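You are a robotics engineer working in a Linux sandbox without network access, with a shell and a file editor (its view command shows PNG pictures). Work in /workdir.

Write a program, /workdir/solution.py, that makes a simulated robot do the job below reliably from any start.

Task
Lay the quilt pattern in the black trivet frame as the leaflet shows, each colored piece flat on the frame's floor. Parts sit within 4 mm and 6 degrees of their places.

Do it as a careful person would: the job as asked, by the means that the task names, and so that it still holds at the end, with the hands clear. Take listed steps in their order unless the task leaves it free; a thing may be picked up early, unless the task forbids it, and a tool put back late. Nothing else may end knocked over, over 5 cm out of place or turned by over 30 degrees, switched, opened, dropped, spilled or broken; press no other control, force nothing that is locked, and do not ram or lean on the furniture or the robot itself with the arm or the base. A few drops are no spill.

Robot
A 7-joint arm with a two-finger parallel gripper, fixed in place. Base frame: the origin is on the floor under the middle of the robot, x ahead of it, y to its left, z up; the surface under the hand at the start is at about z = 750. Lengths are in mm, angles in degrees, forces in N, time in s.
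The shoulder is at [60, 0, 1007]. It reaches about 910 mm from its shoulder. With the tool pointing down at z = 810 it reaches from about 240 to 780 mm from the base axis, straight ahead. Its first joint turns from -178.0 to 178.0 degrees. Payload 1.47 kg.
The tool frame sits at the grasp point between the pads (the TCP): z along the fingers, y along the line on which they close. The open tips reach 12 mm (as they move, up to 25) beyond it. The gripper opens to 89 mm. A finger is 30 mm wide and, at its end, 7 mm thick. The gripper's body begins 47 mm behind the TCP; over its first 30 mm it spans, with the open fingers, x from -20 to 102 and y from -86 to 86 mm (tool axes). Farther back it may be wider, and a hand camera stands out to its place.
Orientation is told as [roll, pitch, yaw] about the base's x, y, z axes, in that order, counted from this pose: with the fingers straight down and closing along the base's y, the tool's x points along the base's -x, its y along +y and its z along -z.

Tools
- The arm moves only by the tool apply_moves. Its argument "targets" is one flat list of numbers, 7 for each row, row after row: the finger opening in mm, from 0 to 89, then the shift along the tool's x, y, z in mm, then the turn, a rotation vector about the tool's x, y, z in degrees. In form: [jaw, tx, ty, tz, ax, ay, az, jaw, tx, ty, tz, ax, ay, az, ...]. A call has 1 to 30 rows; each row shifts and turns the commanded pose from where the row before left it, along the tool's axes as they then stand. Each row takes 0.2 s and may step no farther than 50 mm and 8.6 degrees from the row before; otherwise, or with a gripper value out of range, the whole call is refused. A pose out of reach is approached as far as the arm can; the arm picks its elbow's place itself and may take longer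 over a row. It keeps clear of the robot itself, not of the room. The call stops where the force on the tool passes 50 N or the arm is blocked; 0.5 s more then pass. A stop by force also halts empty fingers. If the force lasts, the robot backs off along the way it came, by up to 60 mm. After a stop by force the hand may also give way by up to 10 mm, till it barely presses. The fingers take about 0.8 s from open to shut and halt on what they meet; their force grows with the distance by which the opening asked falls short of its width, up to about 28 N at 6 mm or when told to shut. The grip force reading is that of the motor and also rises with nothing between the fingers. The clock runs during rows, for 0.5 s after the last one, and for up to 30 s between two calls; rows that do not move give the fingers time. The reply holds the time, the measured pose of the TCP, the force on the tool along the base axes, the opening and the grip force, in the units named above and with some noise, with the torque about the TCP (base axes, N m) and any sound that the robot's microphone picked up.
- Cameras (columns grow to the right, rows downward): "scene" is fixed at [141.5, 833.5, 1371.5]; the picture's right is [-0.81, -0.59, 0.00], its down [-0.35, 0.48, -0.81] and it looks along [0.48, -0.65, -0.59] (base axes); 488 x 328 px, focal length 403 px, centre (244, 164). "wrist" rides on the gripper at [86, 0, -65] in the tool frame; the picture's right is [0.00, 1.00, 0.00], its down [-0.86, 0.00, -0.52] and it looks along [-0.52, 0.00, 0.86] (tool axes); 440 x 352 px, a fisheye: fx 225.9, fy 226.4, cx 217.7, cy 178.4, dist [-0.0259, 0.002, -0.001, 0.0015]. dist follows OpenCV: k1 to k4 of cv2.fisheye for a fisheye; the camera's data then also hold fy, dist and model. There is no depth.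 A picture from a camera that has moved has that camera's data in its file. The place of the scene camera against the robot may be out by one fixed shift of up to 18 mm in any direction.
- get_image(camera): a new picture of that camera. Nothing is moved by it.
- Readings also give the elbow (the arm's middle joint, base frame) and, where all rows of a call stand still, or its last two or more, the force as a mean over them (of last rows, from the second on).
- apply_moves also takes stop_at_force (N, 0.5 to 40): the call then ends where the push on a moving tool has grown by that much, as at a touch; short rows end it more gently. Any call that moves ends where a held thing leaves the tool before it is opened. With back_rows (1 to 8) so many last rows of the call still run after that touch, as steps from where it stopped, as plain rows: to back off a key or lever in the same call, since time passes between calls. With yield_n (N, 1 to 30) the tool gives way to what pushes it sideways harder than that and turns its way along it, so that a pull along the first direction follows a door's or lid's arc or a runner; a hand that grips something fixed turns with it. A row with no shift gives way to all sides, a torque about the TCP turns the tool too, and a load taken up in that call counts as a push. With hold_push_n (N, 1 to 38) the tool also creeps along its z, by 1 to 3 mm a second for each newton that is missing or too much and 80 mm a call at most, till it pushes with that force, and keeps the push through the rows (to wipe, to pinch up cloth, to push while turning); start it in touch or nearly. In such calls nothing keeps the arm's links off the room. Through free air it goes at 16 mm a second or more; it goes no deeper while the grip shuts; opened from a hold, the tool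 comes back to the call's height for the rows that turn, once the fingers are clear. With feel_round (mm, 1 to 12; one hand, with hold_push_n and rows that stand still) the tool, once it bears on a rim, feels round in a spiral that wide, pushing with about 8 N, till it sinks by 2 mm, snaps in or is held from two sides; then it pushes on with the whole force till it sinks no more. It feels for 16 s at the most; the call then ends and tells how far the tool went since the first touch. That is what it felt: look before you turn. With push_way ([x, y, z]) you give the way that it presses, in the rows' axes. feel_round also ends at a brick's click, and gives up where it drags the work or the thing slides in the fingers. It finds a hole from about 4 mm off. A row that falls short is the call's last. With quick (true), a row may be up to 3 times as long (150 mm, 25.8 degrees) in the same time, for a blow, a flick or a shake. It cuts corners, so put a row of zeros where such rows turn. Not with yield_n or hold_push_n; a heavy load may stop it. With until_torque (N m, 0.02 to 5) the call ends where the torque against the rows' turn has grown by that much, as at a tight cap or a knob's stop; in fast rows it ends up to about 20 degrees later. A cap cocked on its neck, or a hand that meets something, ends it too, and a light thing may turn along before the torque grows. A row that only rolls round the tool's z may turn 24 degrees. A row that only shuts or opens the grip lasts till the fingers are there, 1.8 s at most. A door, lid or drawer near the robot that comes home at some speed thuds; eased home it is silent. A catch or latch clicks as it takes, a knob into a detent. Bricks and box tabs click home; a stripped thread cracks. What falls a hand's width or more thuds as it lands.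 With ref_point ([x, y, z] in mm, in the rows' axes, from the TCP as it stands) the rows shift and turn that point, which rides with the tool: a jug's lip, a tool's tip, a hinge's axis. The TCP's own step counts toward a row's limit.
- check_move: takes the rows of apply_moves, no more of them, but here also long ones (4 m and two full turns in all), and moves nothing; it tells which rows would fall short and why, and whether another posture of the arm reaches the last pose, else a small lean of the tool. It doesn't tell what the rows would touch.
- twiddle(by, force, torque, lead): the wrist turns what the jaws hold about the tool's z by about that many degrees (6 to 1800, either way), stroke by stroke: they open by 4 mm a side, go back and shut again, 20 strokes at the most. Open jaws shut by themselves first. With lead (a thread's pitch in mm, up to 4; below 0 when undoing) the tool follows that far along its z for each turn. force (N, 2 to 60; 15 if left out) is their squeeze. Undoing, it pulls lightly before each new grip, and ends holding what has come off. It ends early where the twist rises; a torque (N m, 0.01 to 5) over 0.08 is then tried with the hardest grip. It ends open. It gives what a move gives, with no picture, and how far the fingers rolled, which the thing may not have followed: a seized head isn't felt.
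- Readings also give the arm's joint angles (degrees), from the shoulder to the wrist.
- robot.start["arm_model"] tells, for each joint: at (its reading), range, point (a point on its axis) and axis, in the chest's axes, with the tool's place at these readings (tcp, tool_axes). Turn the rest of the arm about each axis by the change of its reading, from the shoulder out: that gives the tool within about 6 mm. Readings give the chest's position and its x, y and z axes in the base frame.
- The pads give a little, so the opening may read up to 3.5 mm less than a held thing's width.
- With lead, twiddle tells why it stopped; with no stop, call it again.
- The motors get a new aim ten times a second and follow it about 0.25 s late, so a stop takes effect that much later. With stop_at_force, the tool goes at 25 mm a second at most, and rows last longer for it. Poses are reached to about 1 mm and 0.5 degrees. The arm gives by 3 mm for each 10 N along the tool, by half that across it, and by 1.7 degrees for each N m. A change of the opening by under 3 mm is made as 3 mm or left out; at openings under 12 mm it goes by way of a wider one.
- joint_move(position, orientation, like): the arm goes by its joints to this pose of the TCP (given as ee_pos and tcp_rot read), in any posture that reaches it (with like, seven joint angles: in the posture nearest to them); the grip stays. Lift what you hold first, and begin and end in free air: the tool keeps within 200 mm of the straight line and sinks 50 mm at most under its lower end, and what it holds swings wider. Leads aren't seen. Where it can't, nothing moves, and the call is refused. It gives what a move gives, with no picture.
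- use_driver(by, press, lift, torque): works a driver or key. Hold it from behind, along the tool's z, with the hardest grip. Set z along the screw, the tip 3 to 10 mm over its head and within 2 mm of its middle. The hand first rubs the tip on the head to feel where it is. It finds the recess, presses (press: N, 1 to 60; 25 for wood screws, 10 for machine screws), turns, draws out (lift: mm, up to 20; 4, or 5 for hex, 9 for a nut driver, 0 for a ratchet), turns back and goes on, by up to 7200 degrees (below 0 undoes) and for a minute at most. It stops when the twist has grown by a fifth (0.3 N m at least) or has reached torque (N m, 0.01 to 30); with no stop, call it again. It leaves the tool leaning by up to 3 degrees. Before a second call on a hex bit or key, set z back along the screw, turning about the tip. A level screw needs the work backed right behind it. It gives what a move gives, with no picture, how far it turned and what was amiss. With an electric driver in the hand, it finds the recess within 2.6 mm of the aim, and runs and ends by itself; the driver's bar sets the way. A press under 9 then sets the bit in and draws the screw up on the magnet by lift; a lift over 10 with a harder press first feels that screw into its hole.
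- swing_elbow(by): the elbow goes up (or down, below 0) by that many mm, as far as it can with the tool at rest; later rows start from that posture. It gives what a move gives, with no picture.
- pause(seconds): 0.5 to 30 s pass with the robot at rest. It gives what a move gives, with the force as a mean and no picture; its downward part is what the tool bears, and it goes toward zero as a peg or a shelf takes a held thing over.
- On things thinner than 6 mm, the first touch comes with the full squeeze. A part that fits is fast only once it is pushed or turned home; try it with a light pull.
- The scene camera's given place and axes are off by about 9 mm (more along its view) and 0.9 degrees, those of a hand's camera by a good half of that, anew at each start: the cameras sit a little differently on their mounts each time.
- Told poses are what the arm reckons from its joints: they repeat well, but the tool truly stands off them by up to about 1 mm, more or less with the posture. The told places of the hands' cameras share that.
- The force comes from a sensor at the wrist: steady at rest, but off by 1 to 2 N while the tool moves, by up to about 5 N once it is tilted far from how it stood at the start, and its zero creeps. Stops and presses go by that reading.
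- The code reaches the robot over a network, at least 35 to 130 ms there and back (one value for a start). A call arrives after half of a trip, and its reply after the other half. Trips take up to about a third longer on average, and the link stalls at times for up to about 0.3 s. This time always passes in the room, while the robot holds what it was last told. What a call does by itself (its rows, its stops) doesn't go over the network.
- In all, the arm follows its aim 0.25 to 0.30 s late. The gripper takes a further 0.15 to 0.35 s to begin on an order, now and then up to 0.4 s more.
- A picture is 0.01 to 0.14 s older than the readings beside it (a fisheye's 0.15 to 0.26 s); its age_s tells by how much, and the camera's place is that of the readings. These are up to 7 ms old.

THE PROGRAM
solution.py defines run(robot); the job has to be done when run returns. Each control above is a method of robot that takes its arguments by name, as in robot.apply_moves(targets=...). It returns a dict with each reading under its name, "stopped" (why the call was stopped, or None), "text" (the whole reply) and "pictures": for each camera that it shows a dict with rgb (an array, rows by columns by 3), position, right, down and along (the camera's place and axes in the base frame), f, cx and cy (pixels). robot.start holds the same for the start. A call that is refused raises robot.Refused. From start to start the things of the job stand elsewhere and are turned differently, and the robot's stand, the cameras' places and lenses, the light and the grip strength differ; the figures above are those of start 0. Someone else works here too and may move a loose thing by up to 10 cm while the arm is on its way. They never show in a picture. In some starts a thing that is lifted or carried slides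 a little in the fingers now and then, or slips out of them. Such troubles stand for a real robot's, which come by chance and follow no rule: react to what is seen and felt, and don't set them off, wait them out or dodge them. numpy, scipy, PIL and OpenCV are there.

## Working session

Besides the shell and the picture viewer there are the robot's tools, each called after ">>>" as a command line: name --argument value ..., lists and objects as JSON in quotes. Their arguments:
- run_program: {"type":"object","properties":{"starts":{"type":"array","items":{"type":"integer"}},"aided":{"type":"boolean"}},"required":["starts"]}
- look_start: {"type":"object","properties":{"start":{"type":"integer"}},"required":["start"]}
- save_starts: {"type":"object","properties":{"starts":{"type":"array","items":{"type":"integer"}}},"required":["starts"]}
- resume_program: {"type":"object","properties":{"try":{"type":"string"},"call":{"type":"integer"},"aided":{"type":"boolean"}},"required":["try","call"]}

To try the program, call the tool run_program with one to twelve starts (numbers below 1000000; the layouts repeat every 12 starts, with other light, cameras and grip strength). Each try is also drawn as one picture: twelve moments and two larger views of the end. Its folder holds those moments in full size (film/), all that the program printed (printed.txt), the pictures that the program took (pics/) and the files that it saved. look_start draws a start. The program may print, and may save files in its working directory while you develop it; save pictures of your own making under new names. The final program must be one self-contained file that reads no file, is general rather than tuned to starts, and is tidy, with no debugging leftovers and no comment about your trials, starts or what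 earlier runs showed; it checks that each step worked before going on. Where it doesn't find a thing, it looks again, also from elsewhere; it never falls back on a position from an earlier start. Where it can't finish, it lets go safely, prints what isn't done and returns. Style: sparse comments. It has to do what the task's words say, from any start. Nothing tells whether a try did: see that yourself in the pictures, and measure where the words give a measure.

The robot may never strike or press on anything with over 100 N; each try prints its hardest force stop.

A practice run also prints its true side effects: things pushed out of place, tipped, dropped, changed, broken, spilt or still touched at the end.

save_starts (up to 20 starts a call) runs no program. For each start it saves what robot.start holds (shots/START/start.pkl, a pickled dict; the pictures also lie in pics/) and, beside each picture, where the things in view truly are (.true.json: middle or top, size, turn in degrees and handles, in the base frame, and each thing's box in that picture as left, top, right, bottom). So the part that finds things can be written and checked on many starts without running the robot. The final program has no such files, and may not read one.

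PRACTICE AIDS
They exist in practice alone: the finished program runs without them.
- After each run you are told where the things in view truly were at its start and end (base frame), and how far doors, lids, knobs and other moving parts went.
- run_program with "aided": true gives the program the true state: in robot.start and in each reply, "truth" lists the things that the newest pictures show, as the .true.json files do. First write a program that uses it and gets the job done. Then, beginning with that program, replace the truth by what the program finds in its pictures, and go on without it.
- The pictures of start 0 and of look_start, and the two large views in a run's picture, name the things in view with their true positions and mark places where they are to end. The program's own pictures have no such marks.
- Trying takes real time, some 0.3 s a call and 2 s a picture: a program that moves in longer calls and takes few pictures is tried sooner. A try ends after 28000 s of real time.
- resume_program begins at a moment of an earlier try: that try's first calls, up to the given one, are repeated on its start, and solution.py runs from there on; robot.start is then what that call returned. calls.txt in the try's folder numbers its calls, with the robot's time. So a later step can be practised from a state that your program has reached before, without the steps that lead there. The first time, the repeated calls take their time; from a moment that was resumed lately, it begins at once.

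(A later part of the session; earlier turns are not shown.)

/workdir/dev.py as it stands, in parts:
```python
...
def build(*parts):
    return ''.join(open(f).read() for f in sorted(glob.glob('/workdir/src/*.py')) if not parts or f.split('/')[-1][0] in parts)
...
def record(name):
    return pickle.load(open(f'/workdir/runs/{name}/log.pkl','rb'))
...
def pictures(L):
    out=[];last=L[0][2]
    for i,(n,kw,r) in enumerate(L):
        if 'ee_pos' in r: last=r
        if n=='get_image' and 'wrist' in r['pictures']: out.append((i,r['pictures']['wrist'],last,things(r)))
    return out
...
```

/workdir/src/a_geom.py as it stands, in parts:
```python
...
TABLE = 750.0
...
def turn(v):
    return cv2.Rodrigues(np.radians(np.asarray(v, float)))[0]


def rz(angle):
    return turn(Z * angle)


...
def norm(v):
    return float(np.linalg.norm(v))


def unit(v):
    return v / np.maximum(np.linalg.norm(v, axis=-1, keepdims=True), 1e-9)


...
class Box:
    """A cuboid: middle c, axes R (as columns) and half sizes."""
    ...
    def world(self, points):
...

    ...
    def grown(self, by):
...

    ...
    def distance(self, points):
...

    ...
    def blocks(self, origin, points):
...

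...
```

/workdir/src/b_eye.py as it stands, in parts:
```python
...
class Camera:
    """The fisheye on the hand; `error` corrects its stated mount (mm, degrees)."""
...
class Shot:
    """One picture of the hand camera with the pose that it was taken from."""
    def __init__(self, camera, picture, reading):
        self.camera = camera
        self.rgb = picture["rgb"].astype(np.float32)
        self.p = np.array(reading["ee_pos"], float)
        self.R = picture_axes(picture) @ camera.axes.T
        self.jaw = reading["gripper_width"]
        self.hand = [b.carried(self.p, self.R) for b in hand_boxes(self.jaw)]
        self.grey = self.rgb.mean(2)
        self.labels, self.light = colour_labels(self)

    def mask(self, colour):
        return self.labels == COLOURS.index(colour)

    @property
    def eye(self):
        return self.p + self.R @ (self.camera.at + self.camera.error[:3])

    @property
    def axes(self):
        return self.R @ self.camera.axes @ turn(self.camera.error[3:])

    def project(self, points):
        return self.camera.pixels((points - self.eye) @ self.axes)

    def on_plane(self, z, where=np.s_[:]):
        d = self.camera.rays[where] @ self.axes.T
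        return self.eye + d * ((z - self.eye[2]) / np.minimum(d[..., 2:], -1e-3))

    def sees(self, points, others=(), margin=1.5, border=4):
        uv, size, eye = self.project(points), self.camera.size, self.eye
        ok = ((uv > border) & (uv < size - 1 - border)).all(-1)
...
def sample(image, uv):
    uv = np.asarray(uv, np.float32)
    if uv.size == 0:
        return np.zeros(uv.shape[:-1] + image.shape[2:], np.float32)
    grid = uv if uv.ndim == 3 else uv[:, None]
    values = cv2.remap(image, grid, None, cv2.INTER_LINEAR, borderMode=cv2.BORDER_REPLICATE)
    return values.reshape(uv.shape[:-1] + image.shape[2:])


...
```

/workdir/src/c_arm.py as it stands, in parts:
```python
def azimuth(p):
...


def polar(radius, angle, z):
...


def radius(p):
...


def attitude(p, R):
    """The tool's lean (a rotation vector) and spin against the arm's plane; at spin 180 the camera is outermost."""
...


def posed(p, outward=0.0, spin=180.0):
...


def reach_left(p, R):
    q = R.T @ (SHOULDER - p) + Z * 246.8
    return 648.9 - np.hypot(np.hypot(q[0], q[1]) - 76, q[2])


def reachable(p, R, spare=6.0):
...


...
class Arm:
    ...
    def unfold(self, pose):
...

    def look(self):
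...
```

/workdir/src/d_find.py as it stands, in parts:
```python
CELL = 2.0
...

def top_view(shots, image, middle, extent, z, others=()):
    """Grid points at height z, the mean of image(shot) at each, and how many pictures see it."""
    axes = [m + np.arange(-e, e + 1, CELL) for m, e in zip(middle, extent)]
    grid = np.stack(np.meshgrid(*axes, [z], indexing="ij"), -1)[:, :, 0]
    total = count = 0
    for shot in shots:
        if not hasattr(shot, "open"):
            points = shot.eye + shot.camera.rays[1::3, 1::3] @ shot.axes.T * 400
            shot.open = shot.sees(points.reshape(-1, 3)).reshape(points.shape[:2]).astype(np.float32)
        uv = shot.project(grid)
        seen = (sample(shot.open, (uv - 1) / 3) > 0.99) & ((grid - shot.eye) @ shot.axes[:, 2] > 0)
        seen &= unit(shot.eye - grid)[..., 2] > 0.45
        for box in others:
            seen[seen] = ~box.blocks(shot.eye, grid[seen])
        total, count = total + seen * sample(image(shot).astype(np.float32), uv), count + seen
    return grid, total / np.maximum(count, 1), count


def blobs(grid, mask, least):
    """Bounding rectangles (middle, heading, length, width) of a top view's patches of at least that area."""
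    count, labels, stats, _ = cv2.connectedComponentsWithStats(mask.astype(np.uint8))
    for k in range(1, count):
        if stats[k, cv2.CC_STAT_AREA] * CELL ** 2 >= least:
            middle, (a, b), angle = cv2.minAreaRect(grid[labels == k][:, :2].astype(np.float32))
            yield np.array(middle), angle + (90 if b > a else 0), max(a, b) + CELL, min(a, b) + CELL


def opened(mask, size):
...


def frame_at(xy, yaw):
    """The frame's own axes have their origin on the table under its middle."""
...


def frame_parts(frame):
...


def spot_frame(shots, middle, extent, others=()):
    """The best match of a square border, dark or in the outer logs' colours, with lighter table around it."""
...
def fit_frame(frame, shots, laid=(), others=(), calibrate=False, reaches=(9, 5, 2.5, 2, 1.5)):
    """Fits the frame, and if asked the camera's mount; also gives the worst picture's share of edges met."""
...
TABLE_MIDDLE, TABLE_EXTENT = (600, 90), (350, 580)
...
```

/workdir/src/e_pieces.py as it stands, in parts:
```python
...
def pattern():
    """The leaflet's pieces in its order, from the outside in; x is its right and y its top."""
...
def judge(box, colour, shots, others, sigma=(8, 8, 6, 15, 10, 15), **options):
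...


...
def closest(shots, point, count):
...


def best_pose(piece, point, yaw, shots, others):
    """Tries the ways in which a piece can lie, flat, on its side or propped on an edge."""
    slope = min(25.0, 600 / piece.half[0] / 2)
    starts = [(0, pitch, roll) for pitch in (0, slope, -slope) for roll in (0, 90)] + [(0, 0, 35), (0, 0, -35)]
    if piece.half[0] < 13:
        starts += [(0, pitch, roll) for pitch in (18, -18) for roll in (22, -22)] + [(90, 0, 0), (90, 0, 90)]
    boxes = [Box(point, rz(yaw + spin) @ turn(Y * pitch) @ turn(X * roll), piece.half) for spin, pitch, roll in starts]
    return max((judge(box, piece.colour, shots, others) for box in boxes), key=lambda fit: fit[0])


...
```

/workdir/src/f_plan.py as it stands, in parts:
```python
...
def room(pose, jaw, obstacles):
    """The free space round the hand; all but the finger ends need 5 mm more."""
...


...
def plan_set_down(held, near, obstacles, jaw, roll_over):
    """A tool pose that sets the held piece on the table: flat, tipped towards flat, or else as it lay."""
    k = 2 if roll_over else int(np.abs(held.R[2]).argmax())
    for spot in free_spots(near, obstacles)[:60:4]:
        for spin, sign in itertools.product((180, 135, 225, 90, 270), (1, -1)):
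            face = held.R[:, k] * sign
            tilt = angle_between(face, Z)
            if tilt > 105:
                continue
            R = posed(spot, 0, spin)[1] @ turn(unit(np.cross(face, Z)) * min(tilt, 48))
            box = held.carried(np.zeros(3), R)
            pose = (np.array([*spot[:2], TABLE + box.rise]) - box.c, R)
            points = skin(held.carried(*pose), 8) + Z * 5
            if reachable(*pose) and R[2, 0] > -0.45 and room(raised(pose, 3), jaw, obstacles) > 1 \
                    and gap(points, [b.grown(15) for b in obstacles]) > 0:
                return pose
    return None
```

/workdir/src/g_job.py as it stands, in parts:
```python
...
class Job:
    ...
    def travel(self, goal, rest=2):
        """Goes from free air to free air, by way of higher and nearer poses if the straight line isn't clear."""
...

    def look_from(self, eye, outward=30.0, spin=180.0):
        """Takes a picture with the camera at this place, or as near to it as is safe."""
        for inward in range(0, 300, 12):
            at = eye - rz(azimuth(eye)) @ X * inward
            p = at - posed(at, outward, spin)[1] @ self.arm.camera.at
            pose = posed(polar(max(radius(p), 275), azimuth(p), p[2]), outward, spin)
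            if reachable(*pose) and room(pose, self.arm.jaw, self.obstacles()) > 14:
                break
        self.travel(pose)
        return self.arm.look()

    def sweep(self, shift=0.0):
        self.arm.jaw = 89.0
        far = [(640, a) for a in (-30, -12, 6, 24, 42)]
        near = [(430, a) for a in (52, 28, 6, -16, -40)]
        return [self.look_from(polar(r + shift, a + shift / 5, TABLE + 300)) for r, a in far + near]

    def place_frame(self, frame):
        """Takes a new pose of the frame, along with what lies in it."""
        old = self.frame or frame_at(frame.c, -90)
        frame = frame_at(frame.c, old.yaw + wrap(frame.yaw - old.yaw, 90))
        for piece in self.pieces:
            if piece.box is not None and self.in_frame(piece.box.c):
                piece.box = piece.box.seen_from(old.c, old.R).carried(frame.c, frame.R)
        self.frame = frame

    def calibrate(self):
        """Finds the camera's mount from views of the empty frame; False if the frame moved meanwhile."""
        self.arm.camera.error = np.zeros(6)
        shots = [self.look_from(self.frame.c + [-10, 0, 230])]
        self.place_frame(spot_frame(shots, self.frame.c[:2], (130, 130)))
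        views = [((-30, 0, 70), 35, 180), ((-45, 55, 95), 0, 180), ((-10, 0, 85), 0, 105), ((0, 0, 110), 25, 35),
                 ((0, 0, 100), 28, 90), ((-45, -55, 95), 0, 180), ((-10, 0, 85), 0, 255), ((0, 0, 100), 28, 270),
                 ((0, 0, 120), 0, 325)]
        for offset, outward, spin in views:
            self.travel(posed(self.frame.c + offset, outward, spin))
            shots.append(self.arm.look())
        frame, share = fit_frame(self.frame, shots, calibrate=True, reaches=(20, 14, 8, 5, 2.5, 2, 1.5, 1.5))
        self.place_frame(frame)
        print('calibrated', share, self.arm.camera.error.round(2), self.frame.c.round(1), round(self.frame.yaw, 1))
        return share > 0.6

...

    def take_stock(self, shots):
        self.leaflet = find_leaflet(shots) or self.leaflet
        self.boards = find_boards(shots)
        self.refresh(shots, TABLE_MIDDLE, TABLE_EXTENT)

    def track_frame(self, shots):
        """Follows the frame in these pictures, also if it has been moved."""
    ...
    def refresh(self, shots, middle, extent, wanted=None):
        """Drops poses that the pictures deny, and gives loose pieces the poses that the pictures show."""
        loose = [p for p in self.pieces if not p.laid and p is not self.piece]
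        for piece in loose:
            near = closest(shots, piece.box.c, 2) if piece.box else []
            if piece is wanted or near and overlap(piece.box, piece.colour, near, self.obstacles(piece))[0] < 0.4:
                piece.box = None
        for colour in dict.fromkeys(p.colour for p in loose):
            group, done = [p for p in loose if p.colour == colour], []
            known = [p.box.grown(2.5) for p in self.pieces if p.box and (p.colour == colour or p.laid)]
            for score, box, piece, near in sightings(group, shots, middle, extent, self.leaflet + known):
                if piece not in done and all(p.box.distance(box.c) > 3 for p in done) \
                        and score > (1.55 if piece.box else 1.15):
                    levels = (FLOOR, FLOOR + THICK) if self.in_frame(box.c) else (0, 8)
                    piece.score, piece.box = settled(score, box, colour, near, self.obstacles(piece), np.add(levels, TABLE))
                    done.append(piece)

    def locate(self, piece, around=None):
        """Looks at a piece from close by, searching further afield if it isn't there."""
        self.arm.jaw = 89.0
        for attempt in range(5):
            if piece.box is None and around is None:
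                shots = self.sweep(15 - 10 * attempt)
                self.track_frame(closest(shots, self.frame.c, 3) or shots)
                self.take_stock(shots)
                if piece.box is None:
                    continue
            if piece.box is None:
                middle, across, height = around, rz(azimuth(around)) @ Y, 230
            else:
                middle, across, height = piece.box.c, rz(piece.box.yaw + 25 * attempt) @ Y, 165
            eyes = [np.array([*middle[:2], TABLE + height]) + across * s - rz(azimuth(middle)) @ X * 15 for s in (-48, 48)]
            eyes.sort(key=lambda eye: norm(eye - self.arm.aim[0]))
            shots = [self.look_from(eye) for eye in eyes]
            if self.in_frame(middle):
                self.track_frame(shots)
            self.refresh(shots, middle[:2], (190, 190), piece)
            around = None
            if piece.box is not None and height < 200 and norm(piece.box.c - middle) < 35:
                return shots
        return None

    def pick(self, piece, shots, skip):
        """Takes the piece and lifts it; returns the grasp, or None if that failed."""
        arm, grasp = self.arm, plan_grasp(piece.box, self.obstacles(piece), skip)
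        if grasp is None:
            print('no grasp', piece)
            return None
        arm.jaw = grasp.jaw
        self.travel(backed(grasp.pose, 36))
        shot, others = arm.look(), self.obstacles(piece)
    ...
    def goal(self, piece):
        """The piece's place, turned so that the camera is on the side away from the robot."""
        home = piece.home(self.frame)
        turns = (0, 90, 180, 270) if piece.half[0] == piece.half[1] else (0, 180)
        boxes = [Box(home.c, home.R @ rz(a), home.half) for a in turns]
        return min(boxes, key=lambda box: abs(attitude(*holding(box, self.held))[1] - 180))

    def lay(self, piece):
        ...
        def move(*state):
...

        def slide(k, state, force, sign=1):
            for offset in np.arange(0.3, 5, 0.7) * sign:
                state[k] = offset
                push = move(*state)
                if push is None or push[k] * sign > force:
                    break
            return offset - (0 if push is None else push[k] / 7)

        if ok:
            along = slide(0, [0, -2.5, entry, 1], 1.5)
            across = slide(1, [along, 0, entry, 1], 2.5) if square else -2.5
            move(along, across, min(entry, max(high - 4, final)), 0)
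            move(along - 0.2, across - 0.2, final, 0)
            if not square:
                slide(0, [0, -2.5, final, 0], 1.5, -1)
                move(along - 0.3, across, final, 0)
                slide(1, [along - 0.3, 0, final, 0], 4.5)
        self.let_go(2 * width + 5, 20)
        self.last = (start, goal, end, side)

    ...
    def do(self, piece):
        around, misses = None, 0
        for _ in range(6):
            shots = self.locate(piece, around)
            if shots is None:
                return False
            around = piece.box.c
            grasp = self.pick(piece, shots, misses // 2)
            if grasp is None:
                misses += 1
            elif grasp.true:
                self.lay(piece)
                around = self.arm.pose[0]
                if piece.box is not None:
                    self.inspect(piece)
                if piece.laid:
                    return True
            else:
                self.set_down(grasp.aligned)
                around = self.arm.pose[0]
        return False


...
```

View /workdir/v/a.png

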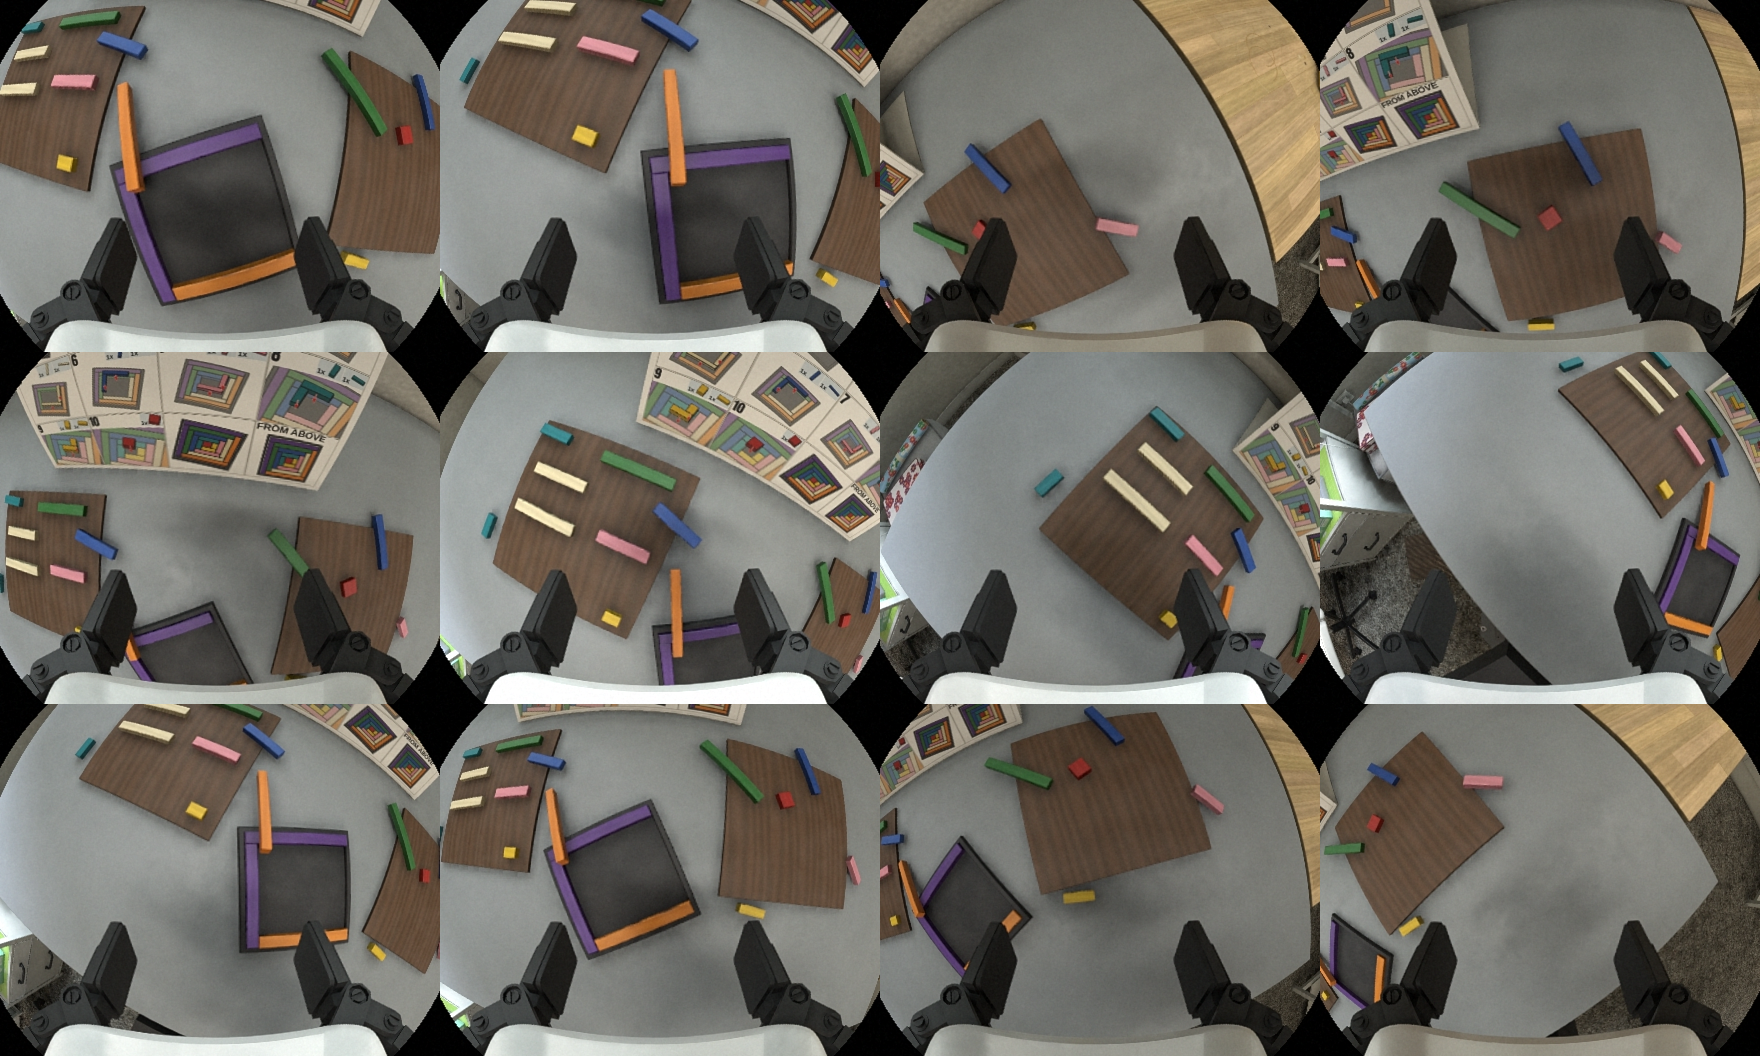

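```bash
cd /workdir && python3 - <<'E'
from dev import *
L=record('010_start1');P=pictures(L)
for i,w,l,_ in P[::2]: print(i,l['ee_pos'],l['joint angles'],l['elbow'])
print([ (np.round(r,0)) for r in L[0][2]['arm_model']['range']])
E
```

```text
3 [577.8, -299.1, 952.0] [-13.7, 9.1, -16.4, 121.4, 6.1, 19.7, -4.4] [150.1, -36.8, 1288.1]
7 [654.2, 62.8, 951.1] [5.8, 8.7, 0.2, 121.6, 0.0, 19.6, 0.1] [156.1, 10.0, 1289.0]
11 [503.5, 399.8, 950.4] [25.6, 9.2, 16.6, 121.2, -7.1, 20.3, 5.2] [140.9, 55.1, 1287.9]
15 [401.9, 181.0, 950.5] [19.1, -33.8, 10.7, 161.9, 13.0, 21.9, -9.2] [-56.9, -30.1, 1278.9]
19 [432.3, -107.6, 950.9] [-17.1, -33.5, 1.2, 162.4, 1.8, 20.8, -1.5] [-53.0, 35.9, 1280.0]
23 [430.3, 93.1, 880.7] [12.4, -22.2, 3.3, 168.4, 5.7, 4.0, -4.1] [-1.9, -9.9, 1297.8]
27 [434.7, 157.7, 844.4] [3.0, -0.9, 19.9, 140.3, 0.5, 40.4, -0.6] [103.9, 20.1, 1300.9]
31 [479.7, 103.0, 860.1] [-0.8, -7.5, 16.7, 156.0, 10.9, 6.2, 136.5] [72.0, 15.0, 1303.9]
35 [435.1, 48.6, 845.1] [16.1, -6.0, -8.8, 145.8, -1.5, 40.1, 0.8] [82.0, -2.0, 1304.0]
39 [479.2, 103.4, 849.7] [20.7, -5.2, -7.8, 158.5, -3.4, -1.3, -88.0] [86.0, 2.1, 1303.1]
43 [413.3, 355.0, 815.6] [45.3, 12.5, 2.2, 145.9, 11.4, -8.5, -9.7] [138.8, 82.9, 1282.1]
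47 [502.4, 395.9, 827.3] [40.4, 32.5, 1.9, 95.9, -1.6, 51.8, -47.8] [212.1, 132.0, 1226.0]
59 [540.4, 135.6, 814.1] [42.3, 20.3, -27.4, 120.8, 14.0, 41.9, 65.9] [183.9, 80.0, 1265.9]
82 [511.5, 135.2, 802.1] [3.6, 12.5, 19.4, 150.5, 28.0, -14.2, -24.2] [170.0, 24.0, 1282.0]
86 [404.1, -155.1, 817.3] [-43.7, -5.5, 16.3, 170.3, -10.8, -15.6, 8.0] [86.0, -4.9, 1303.0]
98 [439.0, 157.2, 844.9] [18.1, 0.0, 4.5, 139.0, -0.3, 41.2, -7.0] [109.0, 19.9, 1300.0]
122 [419.0, 108.8, 802.1] [20.7, -0.8, -4.0, 170.6, -0.2, -19.9, -0.5] [107.0, 14.0, 1300.9]
126 [487.9, -168.9, 817.3] [-14.1, 7.1, -12.6, 153.5, -22.2, -11.2, 17.7] [141.9, -32.2, 1291.0]
130 [589.4, -188.7, 829.1] [-22.0, 26.5, 2.7, 105.3, -1.9, 47.9, 71.5] [225.8, -64.1, 1246.0]
140 [425.3, 62.0, 814.4] [-6.1, -2.6, 15.8, 148.5, 1.5, 34.3, 68.7] [99.0, 10.0, 1302.0]
164 [394.5, 67.6, 801.8] [66.0, -11.4, -69.1, 157.1, -134.8, 3.1, 117.4] [89.1, -56.1, 1298.1]
168 [551.0, 300.7, 816.6] [154.1, -38.8, -124.3, 121.3, -85.4, 22.7, 61.3] [265.1, -50.9, 1217.2]
181 [488.4, 95.0, 881.6] [74.3, -22.0, -70.3, 151.1, -68.1, 15.5, 50.6] [82.0, -102.9, 1285.0]
185 [586.5, -292.7, 951.0] [81.5, -33.2, -103.6, 115.7, -58.5, 35.5, 39.0] [85.2, -177.0, 1245.1]
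189 [658.2, 73.0, 951.7] [116.4, -36.1, -101.3, 115.5, -62.1, 37.5, 40.9] [187.0, -139.0, 1238.0]
193 [500.8, 410.8, 951.3] [152.1, -38.7, -99.5, 114.8, -64.4, 40.4, 41.9] [252.0, -43.0, 1229.9]
197 [403.7, 190.2, 951.1] [87.8, -57.1, -56.5, 155.0, -70.0, 50.3, 48.3] [95.1, -232.0, 1191.1]
201 [438.8, -102.2, 951.1] [51.0, -67.5, -59.5, 154.4, -76.7, 60.9, 51.4] [-69.0, -230.9, 1144.2]
205 [567.7, -305.5, 951.3] [75.0, -62.0, -84.7, 115.8, -85.0, 61.0, 48.8] [44.0, -260.8, 1148.8]
209 [650.5, 50.8, 951.7] [110.9, -60.4, -85.4, 115.7, -83.6, 59.7, 48.5] [199.0, -217.0, 1155.1]
213 [508.0, 388.3, 951.6] [146.8, -59.2, -86.1, 115.6, -82.7, 58.5, 48.1] [298.1, -93.0, 1160.1]
217 [401.6, 173.0, 951.0] [95.0, -74.1, -59.0, 155.7, -79.1, 67.7, 52.6] [128.8, -270.1, 1112.9]
221 [425.8, -112.0, 950.9] [57.4, -83.9, -59.6, 155.1, -83.4, 78.6, 53.9] [-57.0, -267.9, 1064.1]
225 [548.3, -317.1, 950.6] [74.5, -79.1, -75.8, 117.9, -96.0, 77.1, 48.9] [32.8, -288.9, 1075.1]
229 [641.4, 30.2, 951.5] [109.7, -75.6, -77.3, 117.7, -93.7, 74.0, 49.4] [203.1, -246.9, 1090.8]
233 [513.3, 366.1, 952.1] [144.9, -71.9, -79.0, 117.6, -91.2, 70.5, 49.4] [314.9, -116.1, 1108.0]
237 [397.7, 156.4, 951.5] [98.4, -86.6, -58.3, 157.1, -83.5, 80.6, 54.4] [146.0, -281.0, 1051.9]
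241 [411.7, -122.3, 951.1] [60.8, -96.9, -57.8, 156.9, -88.0, 91.9, 54.9] [-45.1, -278.0, 1000.0]
245 [529.1, -328.8, 950.7] [73.1, -86.3, -71.8, 120.0, -100.0, 84.1, 48.9] [23.0, -293.1, 1042.0]
249 [632.3, 9.2, 951.9] [107.7, -82.1, -73.7, 120.0, -97.5, 80.1, 49.1] [196.1, -259.0, 1062.1]
253 [517.6, 343.8, 952.2] [142.4, -78.3, -75.5, 120.1, -95.1, 76.1, 49.7] [316.1, -132.9, 1079.8]
257 [393.9, 140.8, 952.2] [98.1, -92.6, -56.9, 158.5, -84.5, 86.7, 54.7] [145.0, -285.2, 1022.0]
261 [397.6, -130.4, 951.4] [56.2, -96.5, -56.9, 158.6, -86.0, 90.5, 54.4] [-67.1, -269.0, 1001.9]
[array([-175.,  175.]), array([-116.,  118.]), array([-175.,  175.]), array([ -3., 181.]), array([-175.,  175.]), array([-95., 178.]), array([-175.,  175.])]
```

```bash
cd /workdir
python3 - <<'E'
s=open('src/e_pieces.py').read()
s=s[:s.index("def best_pose(")]+'''def hull(shots, colour, guess, others):
    """Middle, heading and pitch of the space round a guess that every picture sees in the colour."""
    axes = [np.arange(-h, h + 1, 2.5) for h in guess.half + [8, 5, 0]]
    local = np.stack(np.meshgrid(*axes), -1).reshape(-1, 3)
    points, yes, no = guess.world(local), 0, 0
    for shot in shots:
        seen = in_view(shot, points, others)
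        shown = sample(opened(shot.mask(colour), 3).astype(np.float32), shot.project(points)) > 0.5
        yes, no = yes + (seen & shown), no + (seen & ~shown)
    local = local[(yes > 1) & (yes > 4 * no)]
    if len(local) < 30:
        return None
    yaw, pitch = np.degrees(np.arctan(np.polyfit(local[:, 0], local[:, 1:], 1)[0])) * (guess.half[0] > 26)
    return guess.world(local.mean(0)), guess.yaw + yaw, -pitch


def best_pose(piece, point, yaw, pitch, shots, others):
    """Tries the ways in which a piece can lie, flat, on its side or propped on an edge."""
    starts = [(0, pitch, roll) for roll in (0, 90, 35, -35)]
    if piece.half[0] < 30:
        starts += [(0, pitch + sign * 350 / piece.half[0] / 1.3, roll) for sign in (1, -1) for roll in (0, 90)]
    if piece.half[0] < 13:
        starts += [(0, pitch, roll) for pitch in (18, -18) for roll in (22, -22)] + [(90, 0, 0), (90, 0, 90), (0, 90, 0), (90, 90, 0)]
    boxes = [Box(point, rz(yaw + spin) @ turn(Y * pitch) @ turn(X * roll), piece.half) for spin, pitch, roll in starts]
    return max((judge(box, piece.colour, shots, others) for box in boxes), key=lambda fit: fit[0])


def sightings(pieces, shots, middle, extent, hiding, others, wanted=None):
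    """Scored poses for pieces of one colour, from every patch of it that the pictures agree on."""
    colour, found, mask = pieces[0].colour, [], False
    for z in (13, 24):
        grid, share, count = top_view(shots, lambda s: opened(s.mask(colour), 3), middle, extent, TABLE + z, hiding)
        mask = mask | opened((share > 0.6) & (count > 1), 3)
    for xy, yaw, length, width in blobs(grid, mask, 110):
        guess = Box([*xy, TABLE + 19], rz(yaw), [length / 2, width / 2, 27])
        near = closest(shots, guess.c, 4)
        solid = hull(near, colour, guess, hiding) if width < 60 and length < 190 else None
        for piece in pieces if solid else []:
            lack = 2 * piece.half[0] - length
            shifts = [0] if -26 < lack < 22 else []
            if piece is wanted and 14 < lack < piece.half[0] * 1.5:
                shifts += [-lack / 2, lack / 2]
            for shift in shifts:
                point = solid[0] + rz(solid[1]) @ turn(Y * solid[2]) @ X * shift
                found.append((*best_pose(piece, point, *solid[1:], near, others), piece, near))
    return sorted(found, key=lambda f: -f[0])
'''
open('src/e_pieces.py','w').write(s)

s=open('src/d_find.py').read()
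old=s[s.index("def top_view("):s.index("def blobs(")]
new='''def in_view(shot, points, others):
    """A quicker `sees` for many points, which leaves out flat angles too."""
    seen = (sample(shot.unmasked, (shot.project(points) - 1) / 3) > 0.99) & (unit(shot.eye - points)[..., 2] > 0.45)
    for box in others:
        seen[seen] = ~box.blocks(shot.eye, points[seen])
    return seen


def top_view(shots, image, middle, extent, z, others=()):
    """Grid points at height z, the mean of image(shot) at each, and how many pictures see it."""
    axes = [m + np.arange(-e, e + 1, CELL) for m, e in zip(middle, extent)]
    grid = np.stack(np.meshgrid(*axes, [z], indexing="ij"), -1)[:, :, 0]
    total = count = 0
    for shot in shots:
        seen = in_view(shot, grid, others)
        total, count = total + seen * sample(image(shot).astype(np.float32), shot.project(grid)), count + seen
    return grid, total / np.maximum(count, 1), count


'''
open('src/d_find.py','w').write(s.replace(old,new))

s=open('src/b_eye.py').read()
s=s.replace('''    def project(self, points):''','''    @property
    def unmasked(self):
        """Every third pixel's freedom from the hand and the lens's rim."""
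        if self.masked_for is not self.camera.error:
            rays = self.camera.rays[1::3, 1::3]
            free = self.sees(self.eye + rays.reshape(-1, 3) @ self.axes.T * 400)
            self.masked_for, self.free = self.camera.error, free.reshape(rays.shape[:2]).astype(np.float32)
        return self.free

    def project(self, points):''').replace("        self.grey = self.rgb.mean(2)\n","        self.grey = self.rgb.mean(2)\n        self.masked_for = self.free = None\n")
s=s.replace('''    grid = uv if uv.ndim == 3 else uv[:, None]
''','''    grid = uv if uv.ndim == 3 else uv[:, None]
    if len(grid) > 30000:
        return np.concatenate([sample(image, part) for part in np.array_split(uv, 2)])
''')
open('src/b_eye.py','w').write(s)

s=open('src/c_arm.py').read()
s=s.replace('''def reach_left(''','''def wrist_straight(p, R):
    """Leaning outward near the robot straightens the wrist, where the arm follows badly."""
    lean = attitude(p, R)[0]
    return -lean[1] > max((radius(p) - 330) / 9, 5) and abs(lean[0]) < 20


def reach_left(''')
open('src/c_arm.py','w').write(s)

s=open('src/f_plan.py').read()
s=s.replace("if reachable(*pose) and R[2, 0] > -0.45 and room(","if reachable(*pose) and not wrist_straight(*pose) and R[2, 0] > -0.45 and room(")
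open('src/f_plan.py','w').write(s)

s=open('src/g_job.py').read()
old=s[s.index("    def look_from("):s.index("    def place_frame(")]
new='''    def look_from(self, pose):
        self.travel(pose)
        return self.arm.look()

    def views(self, point, yaw, height, apart):
        """Two poses that see a point from either side of a line through it, leaning out if it is far."""
        obstacles, base = self.obstacles(), np.array([*point[:2], TABLE + height])
        spins = sorted(((yaw - azimuth(point) + k) % 360 for k in (0, 180)), key=lambda a: abs(a - 180))
        options = [(0, spin, 30) for spin in spins + [180]] + [(28, 180, back) for back in range(50, 300, 15)]
        for outward, spin, back in options:
            R = posed(base, outward, spin)[1]
            poses = [(base - unit(R[:, 0] * [1, 1, 0]) * back + R[:, 1] * side, R) for side in (-apart, apart)]
            if all(reachable(*pose) and room(pose, self.arm.jaw, obstacles) > 10 for pose in poses):
                return sorted(poses, key=lambda pose: norm(pose[0] - self.arm.aim[0]))
        return [posed(polar(330, azimuth(point) + side, base[2])) for side in (-8, 8)]

    def look_at(self, point, yaw, height=85, apart=42):
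        self.arm.jaw = 30.0
        return [self.look_from(pose) for pose in self.views(point, yaw, height, apart)]

    def sweep(self, shift=0.0):
        self.arm.jaw = 89.0
        far = [(590, 28, angle) for angle in (-30, -12, 6, 24, 42)]
        near = [(470, 0, angle) for angle in (46, 26, 6, -14, -34)]
        return [self.look_from(posed(polar(r + shift, angle + shift / 5, TABLE + 205), outward))
                for r, outward, angle in far + near]

    def tidy_posture(self):
        """The arm's own choice of posture creeps; this brings the elbow back up."""
        joints = self.arm.reading["joint angles"]
        if abs(joints[2]) > 50 or abs(joints[4]) > 70:
            pose = posed(polar(430, azimuth(self.arm.aim[0]), TABLE + 230))
            self.travel(pose)
            print('  posture', joints)
            self.arm.unfold(pose)

'''
s=s.replace(old,new)
old=s[s.index("        shots = [self.look_from(self.frame.c + [-10"):s.index("        frame, share = fit_frame(self.frame, shots, calibrate")]
new='''        shots = [self.look_from(posed(self.frame.c + [-20, 0, 150]))]
        self.place_frame(spot_frame(shots, self.frame.c[:2], (130, 130)))
        # Offset from the frame, then the tool's spin, pitch and roll.
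        views = [((-45, 55, 95), 180, 0, 0), ((-20, 0, 80), 180, 0, 25), ((-10, 0, 85), 105, 0, 0), ((0, 30, 85), 90, 32, 0),
                 ((10, 0, 100), 35, 20, 0), ((-45, -55, 95), 180, 0, 0), ((-20, 0, 80), 180, 0, -25), ((-10, 0, 85), 255, 0, 0),
                 ((0, -30, 85), 270, 32, 0), ((0, 0, 120), 325, 0, 0)]
        for offset, spin, pitch, roll in views:
            p, R = posed(self.frame.c + offset, 0, spin)
            pose = (p, R @ turn(Y * pitch) @ turn(X * roll))
            if reachable(*pose) and room(pose, self.arm.jaw, self.obstacles()) > 15:
                shots.append(self.look_from(pose))
'''
s=s.replace(old,new)
s=s.replace('''            known = [p.box.grown(2.5) for p in self.pieces if p.box and (p.colour == colour or p.laid)]
            for score, box, piece, near in sightings(group, shots, middle, extent, self.leaflet + known):''','''            known = [p.box.grown(2.5) for p in self.pieces if p.box and p.colour == colour]
            for score, box, piece, near in sightings(group, shots, middle, extent, self.leaflet + known, self.obstacles(), wanted):''')
old=s[s.index("        self.arm.jaw = 89.0\n        for attempt in range(5):"):s.index("    def pick(")]
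new='''        for attempt in range(5):
            if piece.box is None and around is None:
                shots = self.sweep(10 - 10 * attempt)
                self.track_frame(closest(shots, self.frame.c, 2) or shots)
                self.take_stock(shots, piece)
                if piece.box is None:
                    continue
            middle, known = (piece.box.c, True) if piece.box else (around, False)
            if known:
                shots = self.look_at(middle, piece.box.yaw + 20 * attempt)
            else:
                shots = self.look_at(middle, azimuth(middle), 170, 50)
            if self.frame.distance(middle) < 60:
                self.track_frame(shots)
            self.refresh(shots, middle[:2], (190, 190), piece)
            around = None
            if piece.box and known and norm(piece.box.c - middle) < 35:
                return shots
        return None

'''
s=s.replace(old,new)
s=s.replace('''    def take_stock(self, shots):''','''    def take_stock(self, shots, wanted=None):''').replace("self.refresh(shots, TABLE_MIDDLE, TABLE_EXTENT)","self.refresh(shots, TABLE_MIDDLE, TABLE_EXTENT, wanted)")
s=s.replace('''        self.arm.jaw = 89.0
        home = piece.home(self.frame)
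        across = home.R[:, 1]
        shots = [self.look_from(np.array([*home.c[:2], TABLE + 150]) + across * s) for s in (-40, 40)]
''','''        home = piece.home(self.frame)
        shots = self.look_at(home.c, home.yaw, 80, 32)
''')
s=s.replace('''            shots = self.locate(piece, around)
''','''            self.tidy_posture()
            shots = self.locate(piece, around)
''')
s=s.replace('''                slide(0, [0, -2.5, final, 0], 1.5, -1)
                move(along - 0.3, across, final, 0)
''','')
s=s.replace("along = slide(0, [0, -2.5, entry, 1], 1.5)","along = slide(0, [0, -2.5, entry, 1], 2.0)").replace("return offset - (0 if push is None else push[k] / 7)","return offset - (0 if push is None else push[k] / 5)")
s=s.replace("np.arange(0.3, 5, 0.7) * sign","np.arange(1.2, 6, 0.8)").replace("push[k] * sign > force","push[k] > force").replace("force, sign=1)","force)")
s=s.replace("move(along - 0.2, across - 0.2, final, 0)","move(along - 0.5, across - 0.3, final, 0)").replace("slide(1, [along - 0.3, 0, final, 0], 4.5)","slide(1, [along - 0.5, 0, final, 0], 4.0)")
open('src/g_job.py','w').write(s)
E
cat > t12.py <<'E'
from dev import *
exec(build())
import time
L=record('010_start1');PP=pictures(L);cam=Camera(L[0][2]);cam.error=np.array([-2.02,2.19,-3.62,0.27,0.2,0.42])
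P=pattern();F=frame_at((481,102),-60)
j=[n for n,p in enumerate(PP) if p[0]>179][0]
for ks in [(j,j+1),range(j+2,j+12)]:
    sh=[Shot(cam,*PP[k][1:3]) for k in ks];t=time.time()
    for r in sightings([P[3]],sh,(520,150),(190,190),[P[2].home(F).grown(2.5)],[p.home(F) for p in P[:3]]+frame_parts(F),P[3]): print(r[0],r[1].c,r[1].yaw,r[1].tilt,r[1].R[2])
    print(time.time()-t)
E
python3 t12.py; python3 mk.py all rec.py; python3 -c "
from dev import *
exec(build())
p,R=posed(np.array([500,0,800.]));print(R@turn(Y*30)@X)"
```

```text
1.9027716923489533 [424.72  68.41 767.68] 122.15544235681432 5.361063902993998 [-0.08  0.04  1.  ]
1.8042154813310023 [549.53 198.17 769.43] 26.30536508363952 89.51836214191836 [-0.2   0.98 -0.01]
0.9726715674394226 [395.82 123.67 771.59] 116.21766388822793 6.514310232024096 [0.11 0.04 0.99]
0.3782961368560791
1.766713680944013 [549.35 198.06 769.69] 26.474243968619557 88.63862415326054 [-0.2   0.98  0.02]
1.7434885047245174 [423.94  68.73 776.68] 122.24098826047067 15.67367737638234 [-0.23  0.13  0.96]
0.9318256316509733 [391.77 126.25 774.65] 116.88405079483394 15.552337437859512 [0.11 0.24 0.96]
0.6562247276306152
[ 0.87 -0.    0.5 ]
```

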